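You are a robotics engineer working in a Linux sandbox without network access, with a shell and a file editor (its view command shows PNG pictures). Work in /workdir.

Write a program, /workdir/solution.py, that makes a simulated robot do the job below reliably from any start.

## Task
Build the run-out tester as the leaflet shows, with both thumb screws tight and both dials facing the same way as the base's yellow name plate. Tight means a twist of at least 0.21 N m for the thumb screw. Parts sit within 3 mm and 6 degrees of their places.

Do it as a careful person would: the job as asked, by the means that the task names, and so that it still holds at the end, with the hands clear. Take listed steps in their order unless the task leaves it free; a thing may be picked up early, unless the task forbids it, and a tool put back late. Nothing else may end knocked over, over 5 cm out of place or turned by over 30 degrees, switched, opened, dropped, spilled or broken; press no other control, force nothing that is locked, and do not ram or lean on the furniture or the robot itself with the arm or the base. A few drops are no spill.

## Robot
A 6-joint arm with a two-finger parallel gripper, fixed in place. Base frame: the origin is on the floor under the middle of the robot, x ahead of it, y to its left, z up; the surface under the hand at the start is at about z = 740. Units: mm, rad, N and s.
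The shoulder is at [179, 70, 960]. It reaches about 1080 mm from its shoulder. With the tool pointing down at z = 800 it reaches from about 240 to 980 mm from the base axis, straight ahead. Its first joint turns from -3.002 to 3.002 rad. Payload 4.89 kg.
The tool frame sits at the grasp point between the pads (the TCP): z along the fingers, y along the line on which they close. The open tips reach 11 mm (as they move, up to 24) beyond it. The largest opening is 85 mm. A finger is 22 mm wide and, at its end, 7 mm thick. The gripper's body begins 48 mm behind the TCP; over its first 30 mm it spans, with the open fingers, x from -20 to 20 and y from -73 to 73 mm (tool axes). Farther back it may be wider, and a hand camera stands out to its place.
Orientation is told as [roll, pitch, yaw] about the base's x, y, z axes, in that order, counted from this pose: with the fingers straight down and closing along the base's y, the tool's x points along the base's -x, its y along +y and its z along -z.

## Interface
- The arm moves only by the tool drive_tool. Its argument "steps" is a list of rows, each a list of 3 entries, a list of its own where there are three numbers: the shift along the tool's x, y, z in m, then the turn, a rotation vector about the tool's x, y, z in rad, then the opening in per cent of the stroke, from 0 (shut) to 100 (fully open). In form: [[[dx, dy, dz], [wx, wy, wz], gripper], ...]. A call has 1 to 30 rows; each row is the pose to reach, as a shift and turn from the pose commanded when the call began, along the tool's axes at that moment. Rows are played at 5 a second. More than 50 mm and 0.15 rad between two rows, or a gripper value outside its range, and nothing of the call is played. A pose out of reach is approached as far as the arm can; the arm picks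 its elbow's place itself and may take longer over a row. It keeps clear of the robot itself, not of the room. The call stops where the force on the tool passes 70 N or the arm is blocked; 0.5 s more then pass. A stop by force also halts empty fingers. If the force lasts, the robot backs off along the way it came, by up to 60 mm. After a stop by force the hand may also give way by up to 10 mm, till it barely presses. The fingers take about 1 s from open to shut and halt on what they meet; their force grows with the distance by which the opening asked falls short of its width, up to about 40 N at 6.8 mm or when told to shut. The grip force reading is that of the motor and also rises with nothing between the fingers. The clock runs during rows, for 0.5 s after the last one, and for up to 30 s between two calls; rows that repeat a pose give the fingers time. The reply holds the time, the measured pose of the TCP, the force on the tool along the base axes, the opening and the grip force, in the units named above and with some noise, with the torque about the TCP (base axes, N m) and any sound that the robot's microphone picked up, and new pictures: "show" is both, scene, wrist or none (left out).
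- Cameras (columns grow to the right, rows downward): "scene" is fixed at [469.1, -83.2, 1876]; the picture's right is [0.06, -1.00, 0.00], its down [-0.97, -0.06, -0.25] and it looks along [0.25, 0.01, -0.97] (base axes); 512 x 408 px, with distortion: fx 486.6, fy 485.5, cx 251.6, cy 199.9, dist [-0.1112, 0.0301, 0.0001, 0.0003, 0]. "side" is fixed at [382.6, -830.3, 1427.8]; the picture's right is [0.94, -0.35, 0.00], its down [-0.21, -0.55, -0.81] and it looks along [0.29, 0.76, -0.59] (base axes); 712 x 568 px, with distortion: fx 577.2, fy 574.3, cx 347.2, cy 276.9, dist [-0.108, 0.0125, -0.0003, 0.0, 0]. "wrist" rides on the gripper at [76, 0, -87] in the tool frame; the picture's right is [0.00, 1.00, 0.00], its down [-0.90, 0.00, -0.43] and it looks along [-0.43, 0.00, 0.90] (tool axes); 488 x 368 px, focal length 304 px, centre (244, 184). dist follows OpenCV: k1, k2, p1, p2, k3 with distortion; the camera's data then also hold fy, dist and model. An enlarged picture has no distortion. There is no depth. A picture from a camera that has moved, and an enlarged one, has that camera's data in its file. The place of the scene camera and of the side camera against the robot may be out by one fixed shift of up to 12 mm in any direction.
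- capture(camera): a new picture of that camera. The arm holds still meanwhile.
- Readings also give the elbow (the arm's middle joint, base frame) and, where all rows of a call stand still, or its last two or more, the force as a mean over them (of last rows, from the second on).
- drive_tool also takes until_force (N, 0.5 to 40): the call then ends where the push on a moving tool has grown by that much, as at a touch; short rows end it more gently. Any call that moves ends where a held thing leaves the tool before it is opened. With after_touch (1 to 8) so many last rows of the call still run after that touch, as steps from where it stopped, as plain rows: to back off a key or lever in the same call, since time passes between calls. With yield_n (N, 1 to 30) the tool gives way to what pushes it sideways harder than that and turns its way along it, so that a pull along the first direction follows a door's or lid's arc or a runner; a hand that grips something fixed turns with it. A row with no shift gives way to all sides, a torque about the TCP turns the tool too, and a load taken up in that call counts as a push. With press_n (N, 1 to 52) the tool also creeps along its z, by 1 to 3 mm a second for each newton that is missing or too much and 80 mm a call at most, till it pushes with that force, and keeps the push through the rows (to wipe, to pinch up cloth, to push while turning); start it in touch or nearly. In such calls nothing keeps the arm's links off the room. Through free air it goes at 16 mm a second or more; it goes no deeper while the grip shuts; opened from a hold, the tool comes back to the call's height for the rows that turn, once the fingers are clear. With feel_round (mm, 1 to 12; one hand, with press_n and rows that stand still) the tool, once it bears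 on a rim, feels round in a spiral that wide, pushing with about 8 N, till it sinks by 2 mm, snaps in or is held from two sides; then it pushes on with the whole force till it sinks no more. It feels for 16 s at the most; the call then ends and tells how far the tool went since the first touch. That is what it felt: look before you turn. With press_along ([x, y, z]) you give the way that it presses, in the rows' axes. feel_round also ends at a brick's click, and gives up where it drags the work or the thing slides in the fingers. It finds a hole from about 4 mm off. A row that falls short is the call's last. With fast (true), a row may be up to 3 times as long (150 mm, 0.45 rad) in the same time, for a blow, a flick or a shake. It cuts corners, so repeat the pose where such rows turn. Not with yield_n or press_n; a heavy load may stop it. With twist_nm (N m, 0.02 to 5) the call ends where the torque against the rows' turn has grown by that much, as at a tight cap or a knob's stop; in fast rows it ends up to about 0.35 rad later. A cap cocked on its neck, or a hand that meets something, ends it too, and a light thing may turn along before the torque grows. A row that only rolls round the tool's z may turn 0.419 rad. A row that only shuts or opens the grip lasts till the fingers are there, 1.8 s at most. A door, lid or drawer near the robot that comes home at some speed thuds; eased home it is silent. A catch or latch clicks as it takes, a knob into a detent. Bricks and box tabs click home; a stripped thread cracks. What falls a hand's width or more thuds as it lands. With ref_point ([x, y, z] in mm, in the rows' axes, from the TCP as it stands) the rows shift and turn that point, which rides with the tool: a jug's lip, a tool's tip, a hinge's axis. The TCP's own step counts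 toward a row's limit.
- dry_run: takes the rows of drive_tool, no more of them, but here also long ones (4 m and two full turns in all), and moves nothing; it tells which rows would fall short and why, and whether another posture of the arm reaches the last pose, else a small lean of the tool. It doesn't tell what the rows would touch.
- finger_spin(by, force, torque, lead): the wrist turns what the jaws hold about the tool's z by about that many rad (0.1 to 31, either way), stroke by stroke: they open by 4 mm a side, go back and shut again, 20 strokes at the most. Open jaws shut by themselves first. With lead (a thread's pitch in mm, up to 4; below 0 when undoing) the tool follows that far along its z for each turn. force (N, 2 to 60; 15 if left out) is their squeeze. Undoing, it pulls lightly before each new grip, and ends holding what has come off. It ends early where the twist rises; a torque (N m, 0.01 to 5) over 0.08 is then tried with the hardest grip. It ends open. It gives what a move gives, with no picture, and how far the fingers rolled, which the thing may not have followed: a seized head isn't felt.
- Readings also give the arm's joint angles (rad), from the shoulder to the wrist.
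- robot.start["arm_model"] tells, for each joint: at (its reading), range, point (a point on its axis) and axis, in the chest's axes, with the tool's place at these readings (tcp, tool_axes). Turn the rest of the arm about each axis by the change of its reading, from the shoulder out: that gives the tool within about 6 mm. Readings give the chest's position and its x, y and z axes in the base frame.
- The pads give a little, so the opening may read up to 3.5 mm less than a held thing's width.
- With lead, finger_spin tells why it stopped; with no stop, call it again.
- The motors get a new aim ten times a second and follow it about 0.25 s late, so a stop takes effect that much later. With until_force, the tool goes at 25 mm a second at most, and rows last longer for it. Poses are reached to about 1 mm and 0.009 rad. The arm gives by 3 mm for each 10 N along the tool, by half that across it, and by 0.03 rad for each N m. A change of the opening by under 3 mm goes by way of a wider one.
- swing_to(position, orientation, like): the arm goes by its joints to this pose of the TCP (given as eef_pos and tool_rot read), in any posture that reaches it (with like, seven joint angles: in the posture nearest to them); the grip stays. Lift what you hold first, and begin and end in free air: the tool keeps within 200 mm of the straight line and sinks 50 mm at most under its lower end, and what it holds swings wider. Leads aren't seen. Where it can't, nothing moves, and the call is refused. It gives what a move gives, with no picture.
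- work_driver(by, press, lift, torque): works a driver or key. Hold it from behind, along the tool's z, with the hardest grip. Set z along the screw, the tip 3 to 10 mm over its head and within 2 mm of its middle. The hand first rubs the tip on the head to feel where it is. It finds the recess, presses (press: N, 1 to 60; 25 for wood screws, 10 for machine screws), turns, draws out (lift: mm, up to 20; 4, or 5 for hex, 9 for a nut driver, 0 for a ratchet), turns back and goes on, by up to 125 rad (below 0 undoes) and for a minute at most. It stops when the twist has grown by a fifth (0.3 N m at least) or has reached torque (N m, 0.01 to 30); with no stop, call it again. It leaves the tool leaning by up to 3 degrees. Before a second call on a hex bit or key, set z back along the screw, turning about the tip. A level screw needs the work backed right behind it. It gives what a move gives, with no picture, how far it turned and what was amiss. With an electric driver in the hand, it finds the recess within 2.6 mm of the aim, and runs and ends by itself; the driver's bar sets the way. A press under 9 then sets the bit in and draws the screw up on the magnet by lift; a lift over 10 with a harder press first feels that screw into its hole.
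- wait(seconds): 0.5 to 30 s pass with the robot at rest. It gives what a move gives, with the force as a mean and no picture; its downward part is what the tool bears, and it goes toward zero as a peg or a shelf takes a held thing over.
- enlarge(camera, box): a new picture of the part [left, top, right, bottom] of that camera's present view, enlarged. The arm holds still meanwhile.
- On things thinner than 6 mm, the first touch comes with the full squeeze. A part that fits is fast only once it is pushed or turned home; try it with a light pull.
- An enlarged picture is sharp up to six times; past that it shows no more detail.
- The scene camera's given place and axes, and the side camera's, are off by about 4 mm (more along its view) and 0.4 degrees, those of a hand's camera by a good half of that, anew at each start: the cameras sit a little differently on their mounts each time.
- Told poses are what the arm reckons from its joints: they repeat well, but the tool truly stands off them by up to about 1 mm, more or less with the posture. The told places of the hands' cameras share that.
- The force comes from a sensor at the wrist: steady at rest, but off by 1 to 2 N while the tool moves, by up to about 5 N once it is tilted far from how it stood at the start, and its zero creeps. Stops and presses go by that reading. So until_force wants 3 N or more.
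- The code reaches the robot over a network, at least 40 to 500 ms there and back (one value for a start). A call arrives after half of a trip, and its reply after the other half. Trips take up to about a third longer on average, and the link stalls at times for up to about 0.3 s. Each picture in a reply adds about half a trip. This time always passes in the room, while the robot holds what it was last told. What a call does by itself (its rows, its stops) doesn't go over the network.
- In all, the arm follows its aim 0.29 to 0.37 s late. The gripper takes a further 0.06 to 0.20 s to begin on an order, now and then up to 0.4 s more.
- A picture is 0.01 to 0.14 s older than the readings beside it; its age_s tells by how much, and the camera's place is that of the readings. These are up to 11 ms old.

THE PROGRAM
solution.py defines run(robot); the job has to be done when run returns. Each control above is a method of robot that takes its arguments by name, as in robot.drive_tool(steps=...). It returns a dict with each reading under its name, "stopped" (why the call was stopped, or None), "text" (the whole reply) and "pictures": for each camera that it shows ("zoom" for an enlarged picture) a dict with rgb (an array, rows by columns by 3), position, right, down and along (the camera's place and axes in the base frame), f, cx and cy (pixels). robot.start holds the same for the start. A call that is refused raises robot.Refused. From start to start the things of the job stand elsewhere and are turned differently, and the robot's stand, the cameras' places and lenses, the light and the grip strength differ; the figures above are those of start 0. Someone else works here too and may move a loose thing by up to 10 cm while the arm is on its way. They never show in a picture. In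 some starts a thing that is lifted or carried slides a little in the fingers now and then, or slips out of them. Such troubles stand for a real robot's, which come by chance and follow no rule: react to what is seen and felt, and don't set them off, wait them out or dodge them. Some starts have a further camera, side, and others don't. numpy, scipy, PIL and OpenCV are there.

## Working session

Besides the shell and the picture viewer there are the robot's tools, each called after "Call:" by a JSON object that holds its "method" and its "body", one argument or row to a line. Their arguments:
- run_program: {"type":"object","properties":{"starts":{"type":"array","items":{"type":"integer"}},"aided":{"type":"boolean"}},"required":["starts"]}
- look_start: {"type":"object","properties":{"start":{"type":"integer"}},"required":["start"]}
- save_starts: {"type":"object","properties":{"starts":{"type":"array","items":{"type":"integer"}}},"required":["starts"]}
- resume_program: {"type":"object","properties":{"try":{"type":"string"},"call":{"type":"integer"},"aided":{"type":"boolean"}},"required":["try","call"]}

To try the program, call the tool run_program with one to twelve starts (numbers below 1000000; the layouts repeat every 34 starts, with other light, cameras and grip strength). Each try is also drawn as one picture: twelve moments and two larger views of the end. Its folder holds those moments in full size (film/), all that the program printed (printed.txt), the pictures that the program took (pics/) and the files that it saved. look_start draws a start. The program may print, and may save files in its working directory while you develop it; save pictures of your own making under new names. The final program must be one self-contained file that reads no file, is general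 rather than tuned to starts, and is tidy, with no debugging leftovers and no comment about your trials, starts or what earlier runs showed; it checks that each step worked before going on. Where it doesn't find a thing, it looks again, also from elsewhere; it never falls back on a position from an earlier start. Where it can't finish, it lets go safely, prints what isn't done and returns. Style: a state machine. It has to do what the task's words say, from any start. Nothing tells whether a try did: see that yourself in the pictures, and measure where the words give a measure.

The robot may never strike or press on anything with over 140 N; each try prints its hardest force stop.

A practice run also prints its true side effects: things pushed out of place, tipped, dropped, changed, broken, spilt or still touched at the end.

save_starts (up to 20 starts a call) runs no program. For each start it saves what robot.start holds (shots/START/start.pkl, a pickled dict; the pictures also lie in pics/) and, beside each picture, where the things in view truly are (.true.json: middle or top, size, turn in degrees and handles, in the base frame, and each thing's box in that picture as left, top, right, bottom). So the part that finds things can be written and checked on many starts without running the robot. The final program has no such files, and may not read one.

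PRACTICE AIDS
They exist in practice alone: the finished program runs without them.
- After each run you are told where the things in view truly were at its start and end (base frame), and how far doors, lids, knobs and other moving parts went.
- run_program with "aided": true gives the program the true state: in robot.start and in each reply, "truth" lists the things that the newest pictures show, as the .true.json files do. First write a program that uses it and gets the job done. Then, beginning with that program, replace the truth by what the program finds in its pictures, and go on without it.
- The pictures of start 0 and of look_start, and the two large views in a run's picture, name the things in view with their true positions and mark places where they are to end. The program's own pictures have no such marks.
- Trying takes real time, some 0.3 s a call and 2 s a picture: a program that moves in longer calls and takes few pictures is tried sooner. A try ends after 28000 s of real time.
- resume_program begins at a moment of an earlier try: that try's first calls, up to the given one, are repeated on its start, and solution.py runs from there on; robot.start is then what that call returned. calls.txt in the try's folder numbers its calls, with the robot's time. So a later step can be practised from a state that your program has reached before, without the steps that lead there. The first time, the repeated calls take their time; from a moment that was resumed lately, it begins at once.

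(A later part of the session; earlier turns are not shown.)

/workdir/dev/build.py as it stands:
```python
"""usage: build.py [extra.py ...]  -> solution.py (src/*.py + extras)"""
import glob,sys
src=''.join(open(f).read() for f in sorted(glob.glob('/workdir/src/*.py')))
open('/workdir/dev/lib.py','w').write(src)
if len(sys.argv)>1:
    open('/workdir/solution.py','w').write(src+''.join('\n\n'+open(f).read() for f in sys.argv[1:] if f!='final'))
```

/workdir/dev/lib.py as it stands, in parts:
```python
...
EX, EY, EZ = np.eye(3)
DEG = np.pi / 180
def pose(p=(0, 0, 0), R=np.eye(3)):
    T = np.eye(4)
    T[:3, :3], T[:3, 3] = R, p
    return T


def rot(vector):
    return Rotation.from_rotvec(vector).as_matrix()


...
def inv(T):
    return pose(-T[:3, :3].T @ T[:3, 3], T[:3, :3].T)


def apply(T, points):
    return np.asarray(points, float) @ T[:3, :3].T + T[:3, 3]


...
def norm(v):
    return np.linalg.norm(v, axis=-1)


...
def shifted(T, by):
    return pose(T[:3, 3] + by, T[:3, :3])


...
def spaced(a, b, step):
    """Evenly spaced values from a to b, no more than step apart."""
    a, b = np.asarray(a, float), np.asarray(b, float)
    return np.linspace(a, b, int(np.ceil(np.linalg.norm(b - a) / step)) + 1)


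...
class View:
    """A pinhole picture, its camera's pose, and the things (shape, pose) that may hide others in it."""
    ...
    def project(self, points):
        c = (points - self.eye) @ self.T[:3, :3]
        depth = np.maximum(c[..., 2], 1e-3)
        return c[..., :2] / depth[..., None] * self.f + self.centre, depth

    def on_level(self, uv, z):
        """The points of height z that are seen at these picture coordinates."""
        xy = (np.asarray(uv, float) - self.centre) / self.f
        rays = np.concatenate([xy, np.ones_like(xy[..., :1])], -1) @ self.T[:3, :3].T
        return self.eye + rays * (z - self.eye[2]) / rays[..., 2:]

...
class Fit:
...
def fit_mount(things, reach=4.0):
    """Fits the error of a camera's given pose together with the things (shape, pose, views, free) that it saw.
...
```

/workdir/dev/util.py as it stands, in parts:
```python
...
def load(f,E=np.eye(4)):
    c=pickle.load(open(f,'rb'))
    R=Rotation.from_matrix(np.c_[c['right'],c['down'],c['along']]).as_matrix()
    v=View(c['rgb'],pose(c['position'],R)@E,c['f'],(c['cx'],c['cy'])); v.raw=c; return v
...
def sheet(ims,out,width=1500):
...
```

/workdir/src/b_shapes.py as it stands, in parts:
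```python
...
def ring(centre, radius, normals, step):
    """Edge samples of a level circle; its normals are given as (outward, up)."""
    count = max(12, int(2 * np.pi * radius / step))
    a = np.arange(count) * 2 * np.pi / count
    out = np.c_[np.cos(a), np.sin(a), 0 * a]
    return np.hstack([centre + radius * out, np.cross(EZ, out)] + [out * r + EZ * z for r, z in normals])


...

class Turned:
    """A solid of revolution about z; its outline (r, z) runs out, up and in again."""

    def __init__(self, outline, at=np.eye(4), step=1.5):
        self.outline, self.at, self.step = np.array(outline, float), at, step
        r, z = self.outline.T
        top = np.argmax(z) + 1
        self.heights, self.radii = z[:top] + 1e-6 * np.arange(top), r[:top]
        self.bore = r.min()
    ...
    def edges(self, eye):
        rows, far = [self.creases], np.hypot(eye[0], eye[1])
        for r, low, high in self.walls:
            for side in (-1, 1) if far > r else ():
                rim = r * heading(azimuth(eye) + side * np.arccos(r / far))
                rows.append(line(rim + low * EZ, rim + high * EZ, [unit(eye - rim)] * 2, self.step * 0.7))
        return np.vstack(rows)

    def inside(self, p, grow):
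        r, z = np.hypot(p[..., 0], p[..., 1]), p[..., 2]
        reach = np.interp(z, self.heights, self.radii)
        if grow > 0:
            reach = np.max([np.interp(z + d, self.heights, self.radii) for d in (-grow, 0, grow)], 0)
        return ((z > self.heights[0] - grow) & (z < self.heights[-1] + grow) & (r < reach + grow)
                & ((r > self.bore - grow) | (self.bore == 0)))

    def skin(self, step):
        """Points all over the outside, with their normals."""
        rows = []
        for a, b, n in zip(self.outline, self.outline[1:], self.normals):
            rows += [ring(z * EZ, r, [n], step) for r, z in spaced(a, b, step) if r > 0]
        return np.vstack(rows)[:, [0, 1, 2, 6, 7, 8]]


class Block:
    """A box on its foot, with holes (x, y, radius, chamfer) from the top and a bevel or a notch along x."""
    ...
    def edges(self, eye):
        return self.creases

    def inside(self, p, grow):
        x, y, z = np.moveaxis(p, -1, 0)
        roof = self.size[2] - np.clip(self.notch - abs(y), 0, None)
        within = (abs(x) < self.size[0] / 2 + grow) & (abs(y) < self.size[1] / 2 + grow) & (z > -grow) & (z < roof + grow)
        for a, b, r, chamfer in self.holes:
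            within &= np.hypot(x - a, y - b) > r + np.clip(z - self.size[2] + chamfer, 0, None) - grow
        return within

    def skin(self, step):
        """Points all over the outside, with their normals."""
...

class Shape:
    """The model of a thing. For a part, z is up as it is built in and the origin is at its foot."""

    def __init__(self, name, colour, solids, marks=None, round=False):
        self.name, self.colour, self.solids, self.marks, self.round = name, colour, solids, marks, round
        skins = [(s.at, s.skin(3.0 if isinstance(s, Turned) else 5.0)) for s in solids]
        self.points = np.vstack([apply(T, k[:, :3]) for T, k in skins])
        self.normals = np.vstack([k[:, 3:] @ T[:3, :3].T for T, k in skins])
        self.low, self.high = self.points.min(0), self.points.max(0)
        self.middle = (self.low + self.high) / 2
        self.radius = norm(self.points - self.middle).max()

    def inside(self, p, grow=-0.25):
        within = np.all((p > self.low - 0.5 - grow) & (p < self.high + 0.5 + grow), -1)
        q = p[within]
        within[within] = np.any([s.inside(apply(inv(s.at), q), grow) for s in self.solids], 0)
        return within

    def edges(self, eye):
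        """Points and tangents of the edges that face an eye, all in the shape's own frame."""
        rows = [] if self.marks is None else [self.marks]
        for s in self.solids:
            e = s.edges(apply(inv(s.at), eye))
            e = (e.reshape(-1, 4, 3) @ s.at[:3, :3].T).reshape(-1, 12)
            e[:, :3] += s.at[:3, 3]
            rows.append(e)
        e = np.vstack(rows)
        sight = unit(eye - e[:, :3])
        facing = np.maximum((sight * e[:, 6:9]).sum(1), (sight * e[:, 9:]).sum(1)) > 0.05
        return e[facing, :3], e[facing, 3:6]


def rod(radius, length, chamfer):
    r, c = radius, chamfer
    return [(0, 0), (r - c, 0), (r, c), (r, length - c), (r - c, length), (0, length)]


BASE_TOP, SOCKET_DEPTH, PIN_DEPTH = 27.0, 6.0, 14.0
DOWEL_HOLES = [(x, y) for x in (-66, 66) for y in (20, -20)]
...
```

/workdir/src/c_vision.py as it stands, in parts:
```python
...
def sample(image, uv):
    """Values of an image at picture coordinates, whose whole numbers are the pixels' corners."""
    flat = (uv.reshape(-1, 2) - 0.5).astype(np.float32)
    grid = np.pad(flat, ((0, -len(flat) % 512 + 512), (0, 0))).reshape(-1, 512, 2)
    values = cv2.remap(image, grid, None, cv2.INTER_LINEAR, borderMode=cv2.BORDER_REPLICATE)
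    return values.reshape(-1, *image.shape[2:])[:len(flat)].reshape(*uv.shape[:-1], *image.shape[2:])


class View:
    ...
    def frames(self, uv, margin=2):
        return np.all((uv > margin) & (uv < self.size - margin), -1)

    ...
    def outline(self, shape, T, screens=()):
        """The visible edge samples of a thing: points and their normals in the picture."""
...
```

View /tmp/a.png

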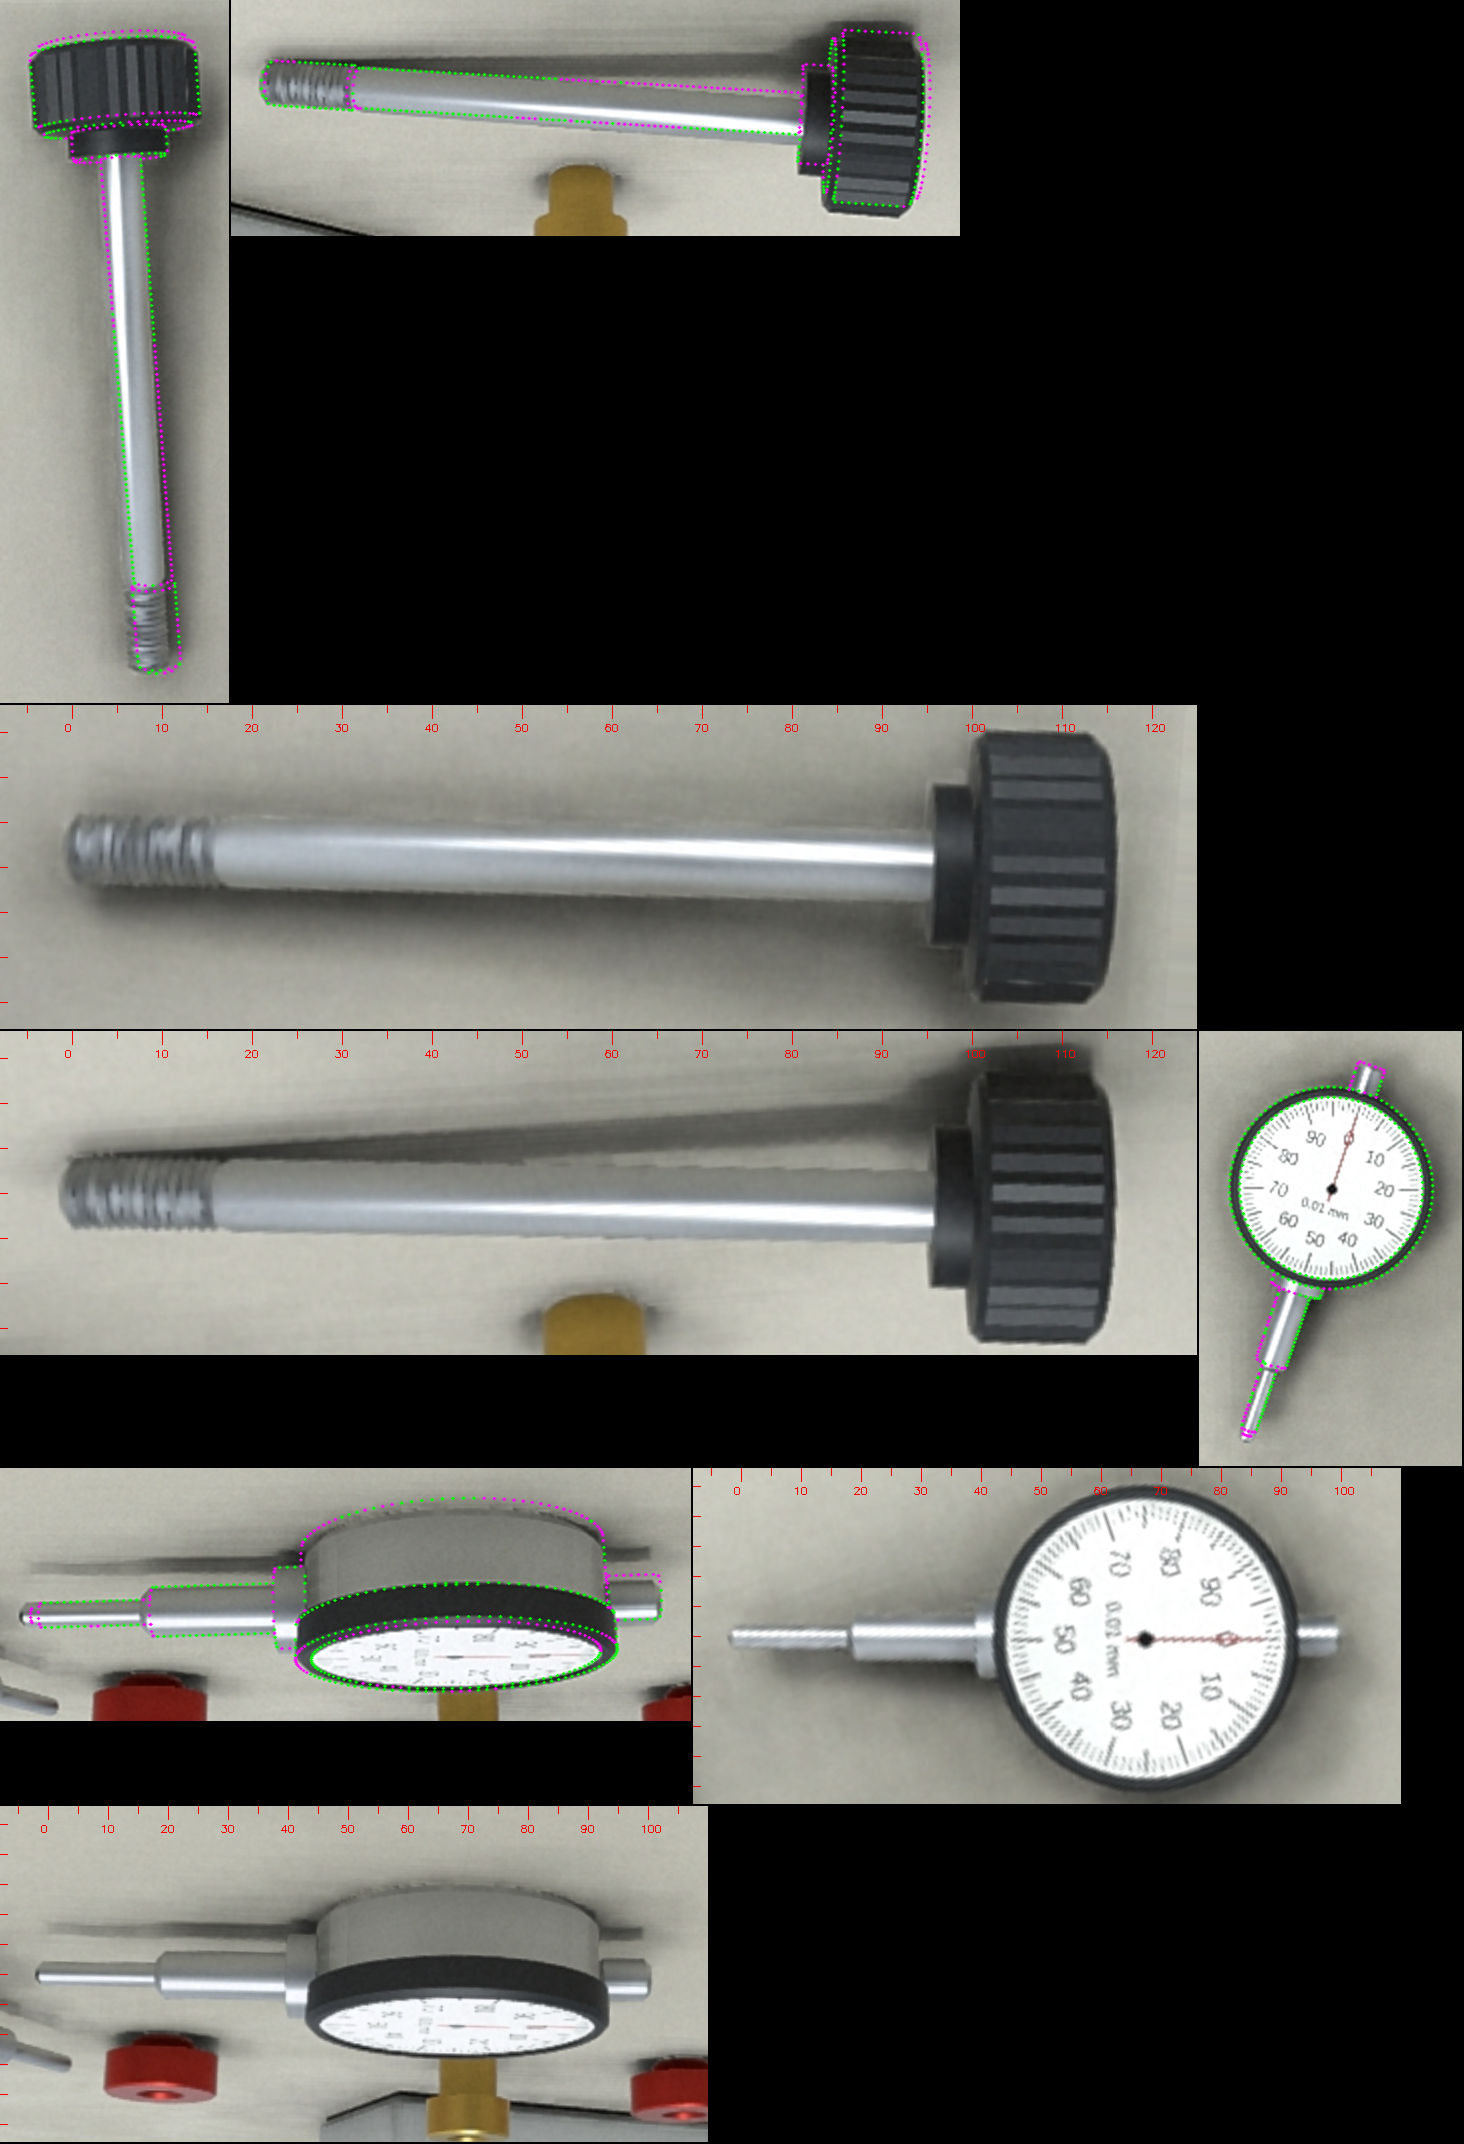

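```bash
cd /workdir && cat > dev/t4.py <<'E'
from util import *
from scipy.optimize import least_squares
def lp(n):
    c=json.load(open(f'runs/003_start0/pics/{n:03d}_zoom.json')); rgb=cv2.imread(f'runs/003_start0/pics/{n:03d}_zoom.png')[...,::-1].copy()
    return View(rgb,pose(c['position'],np.c_[c['right'],c['down'],c['along']]),c['f'],(c['cx'],c['cy']))
v=lp(9)
def corners(q):
    x,y,yaw,w,h,lean=q; T=pose([x,y,741],rot(EZ*yaw)); up=np.array([np.sin(lean),0,np.cos(lean)])
    return apply(T,[w/2*EY+h*up,-w/2*EY+h*up,-w/2*EY,w/2*EY])
r=least_squares(lambda q:(v.project(corners(q))[0]-[[249,30],[576,213],[330,549],[96,314]]).ravel(),[980,0,0,420,300,.5]); print('leaflet',r.x,r.fun)
print('foot corner',v.on_level([527,498],741))
v=lp(1); r=least_squares(lambda q:(v.project(corners(q))[0]-[[7,13],[501,37],[469,329],[50,315]]).ravel(),[980,0,0,420,300,.5]); print('leaflet',r.x,r.fun)
def box(v,top,bot):
    b=v.on_level(bot[0],740); z=least_squares(lambda z:v.project(b*[1,1,0]+z*EZ)[0]-top[bot[1]],[770]).x[0]
    P=v.on_level(top,z); print(z-740,norm(P-np.roll(P,1,0)),P.mean(0))
box(lp(10),[[225,86],[300,68],[521,303],[430,336]],([418,390],3))
box(lp(11),[[202,58],[293,43],[386,141],[281,162]],([281,188],3))
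box(lp(11),[[363,237],[406,230],[487,331],[442,341]],([446,367],3))
E
python3 dev/t4.py
```

```text
leaflet [962.81  33.46   0.03 404.22 300.52   0.5 ] [ 3.98  1.45 -3.5  -1.79  3.44  2.7  -3.73 -2.48]
foot corner [1155.58 -166.22  741.  ]
leaflet [979.08  57.85   0.01 437.14 292.71   0.66] [-0.5   1.32 -1.84 -1.42  2.1   2.78  0.64 -2.66]
44.983819250899955 [229.92  57.54 226.65  63.08] [ 876.73 -294.23  784.98]
22.33930289776106 [177.83  79.01 175.73  84.97] [832.21 314.55 762.34]
20.425375112025677 [130.13  31.67 128.15  31.7 ] [824.49  47.54 760.43]
```

```bash
cd /workdir && python3 - <<'E'
s=open('src/b_shapes.py').read()
a=s.index('class Shape:'); b=s.index('    def inside(self, p, grow=-0.25)')
s=s[:a]+'''class Shape:
    """The model of a thing. For a part, z is up as it is built in and the origin is at its foot.

    marks are edges drawn on it, and painted tells which of its points have its colour.
    """

    def __init__(self, name, colour, solids, marks=None, painted=None):
        self.name, self.colour, self.solids, self.marks = name, colour, solids, marks
        self.round = len(solids) == 1 and isinstance(solids[0], Turned)
        skins = [(s.at, s.skin(2 * s.step if isinstance(s, Turned) else s.step)) for s in solids]
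        self.points = np.vstack([apply(T, k[:, :3]) for T, k in skins])
        self.normals = np.vstack([k[:, 3:] @ T[:3, :3].T for T, k in skins])
        self.painted = painted(self.points) if painted else np.ones(len(self.points), bool)
        self.low, self.high = self.points.min(0), self.points.max(0)
        self.middle = (self.low + self.high) / 2
        self.radius = norm(self.points - self.middle).max()

'''+s[b:]
s=s.replace('''            e = s.edges(apply(inv(s.at), eye))
            e = (e.reshape(-1, 4, 3) @ s.at[:3, :3].T).reshape(-1, 12)
            e[:, :3] += s.at[:3, 3]
            rows.append(e)
''','''            rows.append(placed(s.edges(apply(inv(s.at), eye)), s.at))
''')
s=s.replace('''class Turned:''','''def placed(edges, T):
    return (edges.reshape(-1, 4, 3) @ T[:3, :3].T).reshape(-1, 12) + np.r_[T[:3, 3], np.zeros(9)]


class Turned:''')
a=s.index('BASE_TOP, SOCKET')
s=s[:a]+'''BASE_TOP, SOCKET_DEPTH = 27.0, 6.0
DOWEL_HOLES = [(x, y) for x in (-66, 66) for y in (20, -20)]
STOP_X, PILLAR_X, BUSH_X = -97.0, 132.0, 38.0
DIAL_CENTRE = 70.0
DIAL_FACE = pose([0, 0, DIAL_CENTRE], rot(90 * DEG * EX))
LEAFLET_LEAN = 35 * DEG
FLAT = [(0, 1), (0, 1)]

BASE = Shape("tester base", "slate", [Block(
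    (320, 100, BASE_TOP), [(x, y, 6.3, 1.0) for x, y in DOWEL_HOLES + [(STOP_X, 0)]]
    + [(x, 0, 13.3, 1.0) for x in (-PILLAR_X, PILLAR_X)], bevel=1.2, step=6.0)],
    np.vstack([ring([x, 0, BASE_TOP - SOCKET_DEPTH], 4.3, FLAT, 1.5) for x in (-PILLAR_X, PILLAR_X)]))
BRIDGE = Shape("bridge", "blue", [Block(
    (296, 29.6, 12), [(0, 0, 5.5, 1.0)] + [(x, 0, 7.5, 1.0) for x in (-BUSH_X, BUSH_X)]
    + [(x, 0, 8.0, 1.0) for x in (-PILLAR_X, PILLAR_X)], step=4.0)])
VEE = Shape("vee block", "black", [Block((24, 62, 34), [(0, y, 6.55, 1.0) for y in (-20, 20)], notch=10, step=2.0)])
DOWEL = Shape("dowel", "steel", [Turned(rod(6, 32, 1.5), step=1.2)])
BAR = Shape("test bar", "steel", [Turned(rod(6, 176, 1.0), step=1.5)])
STOP = Shape("end stop", "brass", [Turned([(0, 0), (4.5, 0), (6, 1.5), (6, 14), (8, 14), (8, 57), (7, 58), (0, 58)])])
PILLAR = Shape("pillar", "steel", [Turned(
    [(4.5, 0), (11.5, 0), (13, 1.5), (13, 64.5), (12.5, 65), (7.5, 65), (7.5, 71.5), (6, 73), (5.3, 73), (4.5, 72.2)])])
COLLAR = Shape("collar", "red", [Turned(
    [(4.5, 0), (6.7, 0), (7.5, 0.8), (7.5, 3), (12.3, 3), (13, 3.7), (13, 12.3), (12.3, 13), (5.7, 13), (4.5, 11.8)])])
BUSH = Shape("bush", "brass", [Turned(
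    [(4.2, 0), (6, 0), (7, 1), (7, 11), (10, 11), (10, 19.3), (9.3, 20), (5.45, 20), (4.2, 18.75)])])
PIN = Shape("orange pin", "orange", [Turned(
    [(0, 0), (3.8, 0), (5, 1.2), (5, 36), (10, 36), (10, 56), (8, 58), (0, 58)])], painted=lambda p: p[:, 2] > 36)
SCREW = Shape("thumb screw", "black", [Turned(
    [(0, 0), (3, 0), (4, 1), (4, 96), (9, 96), (9, 100), (13.3, 100), (14.8, 101.5), (14.8, 114.5), (13.3, 116), (0, 116)])],
    painted=lambda p: p[:, 2] > 96)
DIAL = Shape("dial", "white", [
    Turned([(0, 0), (1, 0), (2, 1.2), (2, 20), (3.2, 20), (4, 20.8), (4, 42), (7, 42), (7, 48), (0, 48)]),
    Turned([(0, -7.5), (23.5, -7.5), (23.5, 4), (25, 4), (25, 9), (24, 10), (0, 10)], DIAL_FACE),
    Turned([(0, 0), (3.5, 0), (3.5, 9), (0, 9)], pose([0, 0, DIAL_CENTRE + 23]))],
    placed(ring([0, 0, 10], 22.5, FLAT, 1.5), DIAL_FACE),
    painted=lambda p: (p[:, 1] < -9.9) & (np.hypot(p[:, 0], p[:, 2] - DIAL_CENTRE) < 21))

SCREW_RACK = Shape("screw rack", "white", [Block((230, 60, 45), [(x, 0, 5, 0) for x in (-80, -26, 26, 90)], step=5.0)])
PIN_RACK = Shape("pin rack", "white", [Block((176, 84, 22), step=5.0)])
CRADLE = Shape("cradle", "wood", [Block((130, 32, 7))] + [
    Block((12, 32, 21), at=pose([x, 0, 0]), step=2.5) for x in (-57, 57)])
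LEAFLET = Shape("leaflet", "white", [Block((297, 420, 3), step=7.0, at=pose(
    148.5 * np.array([np.sin(LEAFLET_LEAN), 0, np.cos(LEAFLET_LEAN)]), rot((LEAFLET_LEAN - 90 * DEG) * EY)))])
'''
open('src/b_shapes.py','w').write(s)
E
cat > src/d_survey.py <<'E'


# ---------------------------------------------------------------- finding things on the table

TABLE_Z = 740.0
MAP_X, MAP_Y, MAP_PIXEL = (300.0, 1160.0), (-780.0, 620.0), 0.7
TABLE_COLOUR = np.array([180.0, 171.0, 152.0])
BEARINGS = 12


def to_pixels(picture, points):
    """Where points show in a fixed camera's whole picture, with its lens distortion."""
    d = points - picture["position"]
    xy = np.stack([d @ picture["right"], d @ picture["down"]], -1) / (d @ picture["along"])[..., None]
    k1, k2 = picture.get("dist", (0, 0))[:2]
    r2 = (xy ** 2).sum(-1, keepdims=True)
    return xy * (1 + k1 * r2 + k2 * r2 ** 2) * [picture["f"], picture.get("fy", picture["f"])] + [picture["cx"], picture["cy"]]


def view_of(picture):
    axes = Rotation.from_matrix(np.c_[picture["right"], picture["down"], picture["along"]]).as_matrix()
    return View(picture["rgb"], pose(picture["position"], axes), picture["f"], (picture["cx"], picture["cy"]))


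def table_grid(step):
    xs, ys = np.arange(MAP_X[1], MAP_X[0], -step) - step / 2, np.arange(MAP_Y[1], MAP_Y[0], -step) - step / 2
    return np.stack(np.broadcast_arrays(xs[:, None], ys, TABLE_Z), -1)


def tile_boxes(picture):
    """Boxes of a fixed camera's picture that, enlarged, cover the table at the map's scale."""
    size = np.array(picture["rgb"].shape[1::-1])
    uv = to_pixels(picture, table_grid(10.0)[3:-3, 3:-3].reshape(-1, 3))
    uv = uv[np.all((uv > 0) & (uv < size), 1)]
    box = size * MAP_PIXEL * picture["f"] / (picture["position"][2] - TABLE_Z)
    corners = product(*(spaced(a, max(a, b - s), s - 8) for a, b, s in zip(uv.min(0), uv.max(0), box)))
    return [[int(c) for c in (*at, *(at + box))] for at in np.array(list(corners))
            if np.all((uv > at + 4) & (uv < at + box - 4), 1).sum() > 10]


def stitch(whole, tiles):
    """One view, looking straight down from the camera's place, with the table's colour made standard."""
    grid = table_grid(MAP_PIXEL)
    total, weight = np.zeros(grid.shape, np.float32), np.zeros(grid.shape[:2], np.float32)
    for tile in tiles:
        uv = tile.project(grid[::8, ::8])[0]
        rows, columns = np.nonzero(tile.frames(uv))
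        if len(rows):
            inner = grid[8 * rows, 8 * columns]
            gain = np.median((sample(whole["rgb"], to_pixels(whole, inner)) + 1.0) / (sample(tile.rgb, uv[rows, columns]) + 1.0), 0)
            area = np.s_[max(8 * rows.min() - 8, 0):8 * rows.max() + 8, max(8 * columns.min() - 8, 0):8 * columns.max() + 8]
            uv = tile.project(grid[area])[0]
            w = np.clip(np.minimum(uv, tile.size - uv).min(-1) - 1, 0, 30) ** 3
            total[area] += sample(tile.rgb, uv) * gain * w[..., None]
            weight[area] += w
    rgb = total / np.maximum(weight, 1e-6)[..., None]
    middle = (weight > 0) & (abs(grid[..., 0] - 680) < 220) & (abs(grid[..., 1] + 60) < 400)
    rgb = (rgb * TABLE_COLOUR / np.median(rgb[middle], 0)).astype(np.float32)
    eye = np.asarray(whole["position"], float)
    centre = (MAP_Y[1] - eye[1]) / MAP_PIXEL, (MAP_X[1] - eye[0]) / MAP_PIXEL
    return View(rgb, pose(eye, np.c_[-EY, -EX, -EZ]), (eye[2] - TABLE_Z) / MAP_PIXEL, centre)


def colour_masks(rgb):
    """Which pixels have which of the things' colours, once the table's colour is standard."""
    h, s, v = cv2.split(cv2.cvtColor(cv2.GaussianBlur(rgb, (0, 0), 0.8), cv2.COLOR_RGB2HSV))
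    return {"black": (v < 75) & (v > 3) & (s < 0.55),
            "red": ((h < 12) | (h > 345)) & (s > 0.5) & (v > 45),
            "orange": (h > 12) & (h < 34) & (s > 0.72) & (v > 140),
            "brass": (h > 34) & (h < 60) & (s > 0.38) & (v > 55),
            "wood": (h > 18) & (h < 38) & (s > 0.36) & (s < 0.75) & (v > 70),
            "blue": (h > 200) & (h < 235) & (s > 0.5) & (v > 45),
            "slate": (h > 180) & (h < 250) & (s > 0.07) & (s < 0.42) & (v > 50) & (v < 160),
            "white": (s < 0.1) & (v > 175),
            "steel": (s < 0.3) & (v > 3),
            "table": (h > 25) & (h < 60) & (s > 0.095) & (s < 0.27) & (v > 90)}


class Responses:
    """For each of a few bearings, how near each pixel of a view is to an edge of that bearing."""

    def __init__(self, view, spread):
        self.view = view
        du, dv = view.slopes
        uu, vv, uv = (du * du).sum(2), (dv * dv).sum(2), (du * dv).sum(2)
        size, angle = np.sqrt(uu + vv), 0.5 * np.arctan2(2 * uv, uu - vv)
        grid = np.stack(np.meshgrid(*(np.arange(n) + 0.5 for n in view.size)), -1)
        across = np.stack([np.cos(angle), np.sin(angle)], -1)
        crest = (size >= sample(size, grid + across)) & (size >= sample(size, grid - across))
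        self.edges = np.where(crest, np.clip((size - 2.5) / 4, 0, 1), 0).astype(np.float32)
        self.angle, self.spread = angle, spread
        self.maps = np.zeros((BEARINGS, *size.shape), np.float32)
        self.refresh(np.s_[:, :])

    def refresh(self, area):
        for k in range(BEARINGS):
            aligned = self.edges[area] * np.cos(self.angle[area] - k * np.pi / BEARINGS) ** 10
            near = cv2.GaussianBlur(aligned.astype(np.float32), (0, 0), self.spread) * 2.5 * self.spread
            self.maps[k][area] = np.minimum(near, 1)

    def forget(self, mask):
        """Takes the edges under a mask out."""
        if mask.any():
            x, y, w, h = cv2.boundingRect(mask.astype(np.uint8))
            self.edges[mask] = 0
            self.refresh(np.s_[max(y - 12, 0):y + h + 12, max(x - 12, 0):x + w + 12])

    def scores(self, shape, T, shifts, screens=()):
        """How well the thing's outline meets edges, for each of these shifts of it."""
        view = self.view
        points, normals = view.outline(shape, T, screens)
        every = len(points) // 160 + 1
        points, normals = points[::every], normals[::every]
        middle = apply(T, shape.middle)
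        moves = np.rint(view.project(middle + shifts)[0] - view.project(middle)[0]).astype(int)
        at = np.floor(view.project(points)[0]).astype(int) + moves[:, None]
        u, v = np.clip(at[..., 0], 0, view.size[0] - 1), np.clip(at[..., 1], 0, view.size[1] - 1)
        k = np.rint(np.arctan2(normals[:, 1], normals[:, 0]) / np.pi * BEARINGS).astype(int) % BEARINGS
        return self.maps[k, v, u].sum(1) / (len(points) + 8)


def search(shape, poses, responses, radius, step, count=3, screens=()):
    """The best few of these poses, each at its best level shift."""
    line = np.arange(-np.floor(radius / step), np.floor(radius / step) + 1) * step
    shifts = np.array([(x, y, 0) for x, y in product(line, line) if np.hypot(x, y) <= radius])
    found = []
    for T in poses:
        scores = np.mean([r.scores(shape, T, shifts, screens) for r in responses], 0)
        found.append(Fit(shifted(T, shifts[scores.argmax()]), scores.max(), 0))
    return sorted(found, key=lambda f: -f.score)[:count]


def lying(pitch):
    return rot((90 - pitch) * DEG * EY)


UPRIGHT, UPTURNED = np.eye(3), rot(np.pi * EX)

# The ways in which a thing comes to rest: (rotation, the turns about the vertical that differ, their step).
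RESTS = {
    BASE: [(UPRIGHT, 360, 1.5)], BRIDGE: [(UPRIGHT, 180, 1.5)], CRADLE: [(UPRIGHT, 180, 3)],
    SCREW_RACK: [(UPRIGHT, 360, 2)], PIN_RACK: [(UPRIGHT, 180, 2)],
    VEE: [(UPRIGHT, 180, 6), (lying(0), 360, 8), (UPTURNED, 180, 8), (rot(90 * DEG * EX), 360, 8)],
    DOWEL: [(UPRIGHT, 1, 1), (lying(0), 180, 8)],
    BAR: [(lying(0), 180, 1.5)],
    STOP: [(UPRIGHT, 1, 1), (lying(0), 360, 6), (UPTURNED, 1, 1)],
    PILLAR: [(UPRIGHT, 1, 1), (lying(0), 360, 5)],
    COLLAR: [(UPRIGHT, 1, 1), (UPTURNED, 1, 1), (lying(0), 360, 12)],
    BUSH: [(UPRIGHT, 1, 1), (UPTURNED, 1, 1), (lying(0), 360, 12), (lying(16), 360, 12)],
    PIN: [(UPRIGHT, 1, 1), (lying(0), 360, 6), (lying(8), 360, 6), (UPTURNED, 1, 1)],
    SCREW: [(lying(6), 360, 3), (UPTURNED, 1, 1)],
    DIAL: [(rot(-90 * DEG * EX), 360, 3), (rot(90 * DEG * EX), 360, 4)],
}


def resting(shape, R, at, level):
    """The pose with this rotation whose middle is over a point and whose lowest point is at a level."""
    middle = R @ shape.middle
    return pose([at[0] - middle[0], at[1] - middle[1], level - (shape.points @ R[2]).min()], R)


def rest_rotations(shape, kinds=slice(None)):
    return [rot(a * DEG * EZ) @ R for R, span, step in RESTS[shape][kinds] for a in np.arange(0, span, step)]


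def facing_points(view, shape, T):
    """The thing's coloured points that face the camera."""
    points = apply(T, shape.points[shape.painted])
    return points[((view.eye - points) * (shape.normals[shape.painted] @ T[:3, :3].T)).sum(1) > 0.2 * norm(view.eye - points)]


def cover(view, shape, T, grow):
    """The mask of the pixels that a thing covers."""
    mask = np.zeros(view.size[::-1], np.uint8)
    uv = view.project(apply(T, shape.points))[0]
    spacing = 2.2 if isinstance(shape.solids[0], Turned) else 0.75 * shape.solids[0].step
    for u, v in np.unique(uv.astype(int), axis=0):
        cv2.circle(mask, (int(u), int(v)), int(spacing / MAP_PIXEL + 1), 1, -1)
    change = int(round((grow - spacing) / MAP_PIXEL))
    disc = cv2.getStructuringElement(cv2.MORPH_ELLIPSE, (2 * abs(change) + 1,) * 2)
    return (cv2.dilate if change > 0 else cv2.erode)(mask, disc) > 0
E
python3 dev/build.py; cat > dev/t5.py <<'E'
from util import *
def mos(d):
    whole=pickle.load(open(d+'/full.pkl','rb')); return stitch(whole,[load(f) for f in sorted(glob.glob(d+'/t??.pkl'))])
if __name__=='__main__':
  ims=[]
  for n in (1,2,3,6,9,18):
    t=time.time(); m=mos(f'runs/005_start{n}'); t1=time.time(); r=Responses(m,1.2); print(t1-t,time.time()-t1)
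    k=colour_masks(m.rgb); o=np.zeros(m.rgb.shape,np.uint8)+np.array([0,60,0],np.uint8)
    for name,c in dict(table=(90,80,70),black=(0,0,0),red=(255,0,0),orange=(255,130,0),brass=(255,255,0),wood=(150,80,20),blue=(0,0,255),slate=(0,160,160),white=(255,255,255)).items(): o[k[name]]=c
    o=(o*(1-r.edges[...,None]*.8)+r.edges[...,None]*.8*np.array([255,0,255])).astype(np.uint8)
    if n==3: cv2.imwrite('/tmp/b.png',o[...,::-1])
    ims.append(cv2.resize(o,None,fx=.37,fy=.37,interpolation=cv2.INTER_AREA))
  sheet(ims,'/tmp/a.png')
E
python3 dev/t5.py
```

```text
Traceback (most recent call last):
  File "/workdir/dev/t5.py", line 1, in <module>
    from util import *
  File "/workdir/dev/util.py", line 3, in <module>
    from lib import *
  File "/workdir/dev/lib.py", line 258, in <module>
    BASE = Shape("tester base", "slate", [Block(
  File "/workdir/dev/lib.py", line 220, in __init__
    skins = [(s.at, s.skin(2 * s.step if isinstance(s, Turned) else s.step)) for s in solids]
                                                                    ^^^^^^
AttributeError: 'Block' object has no attribute 'step'
```

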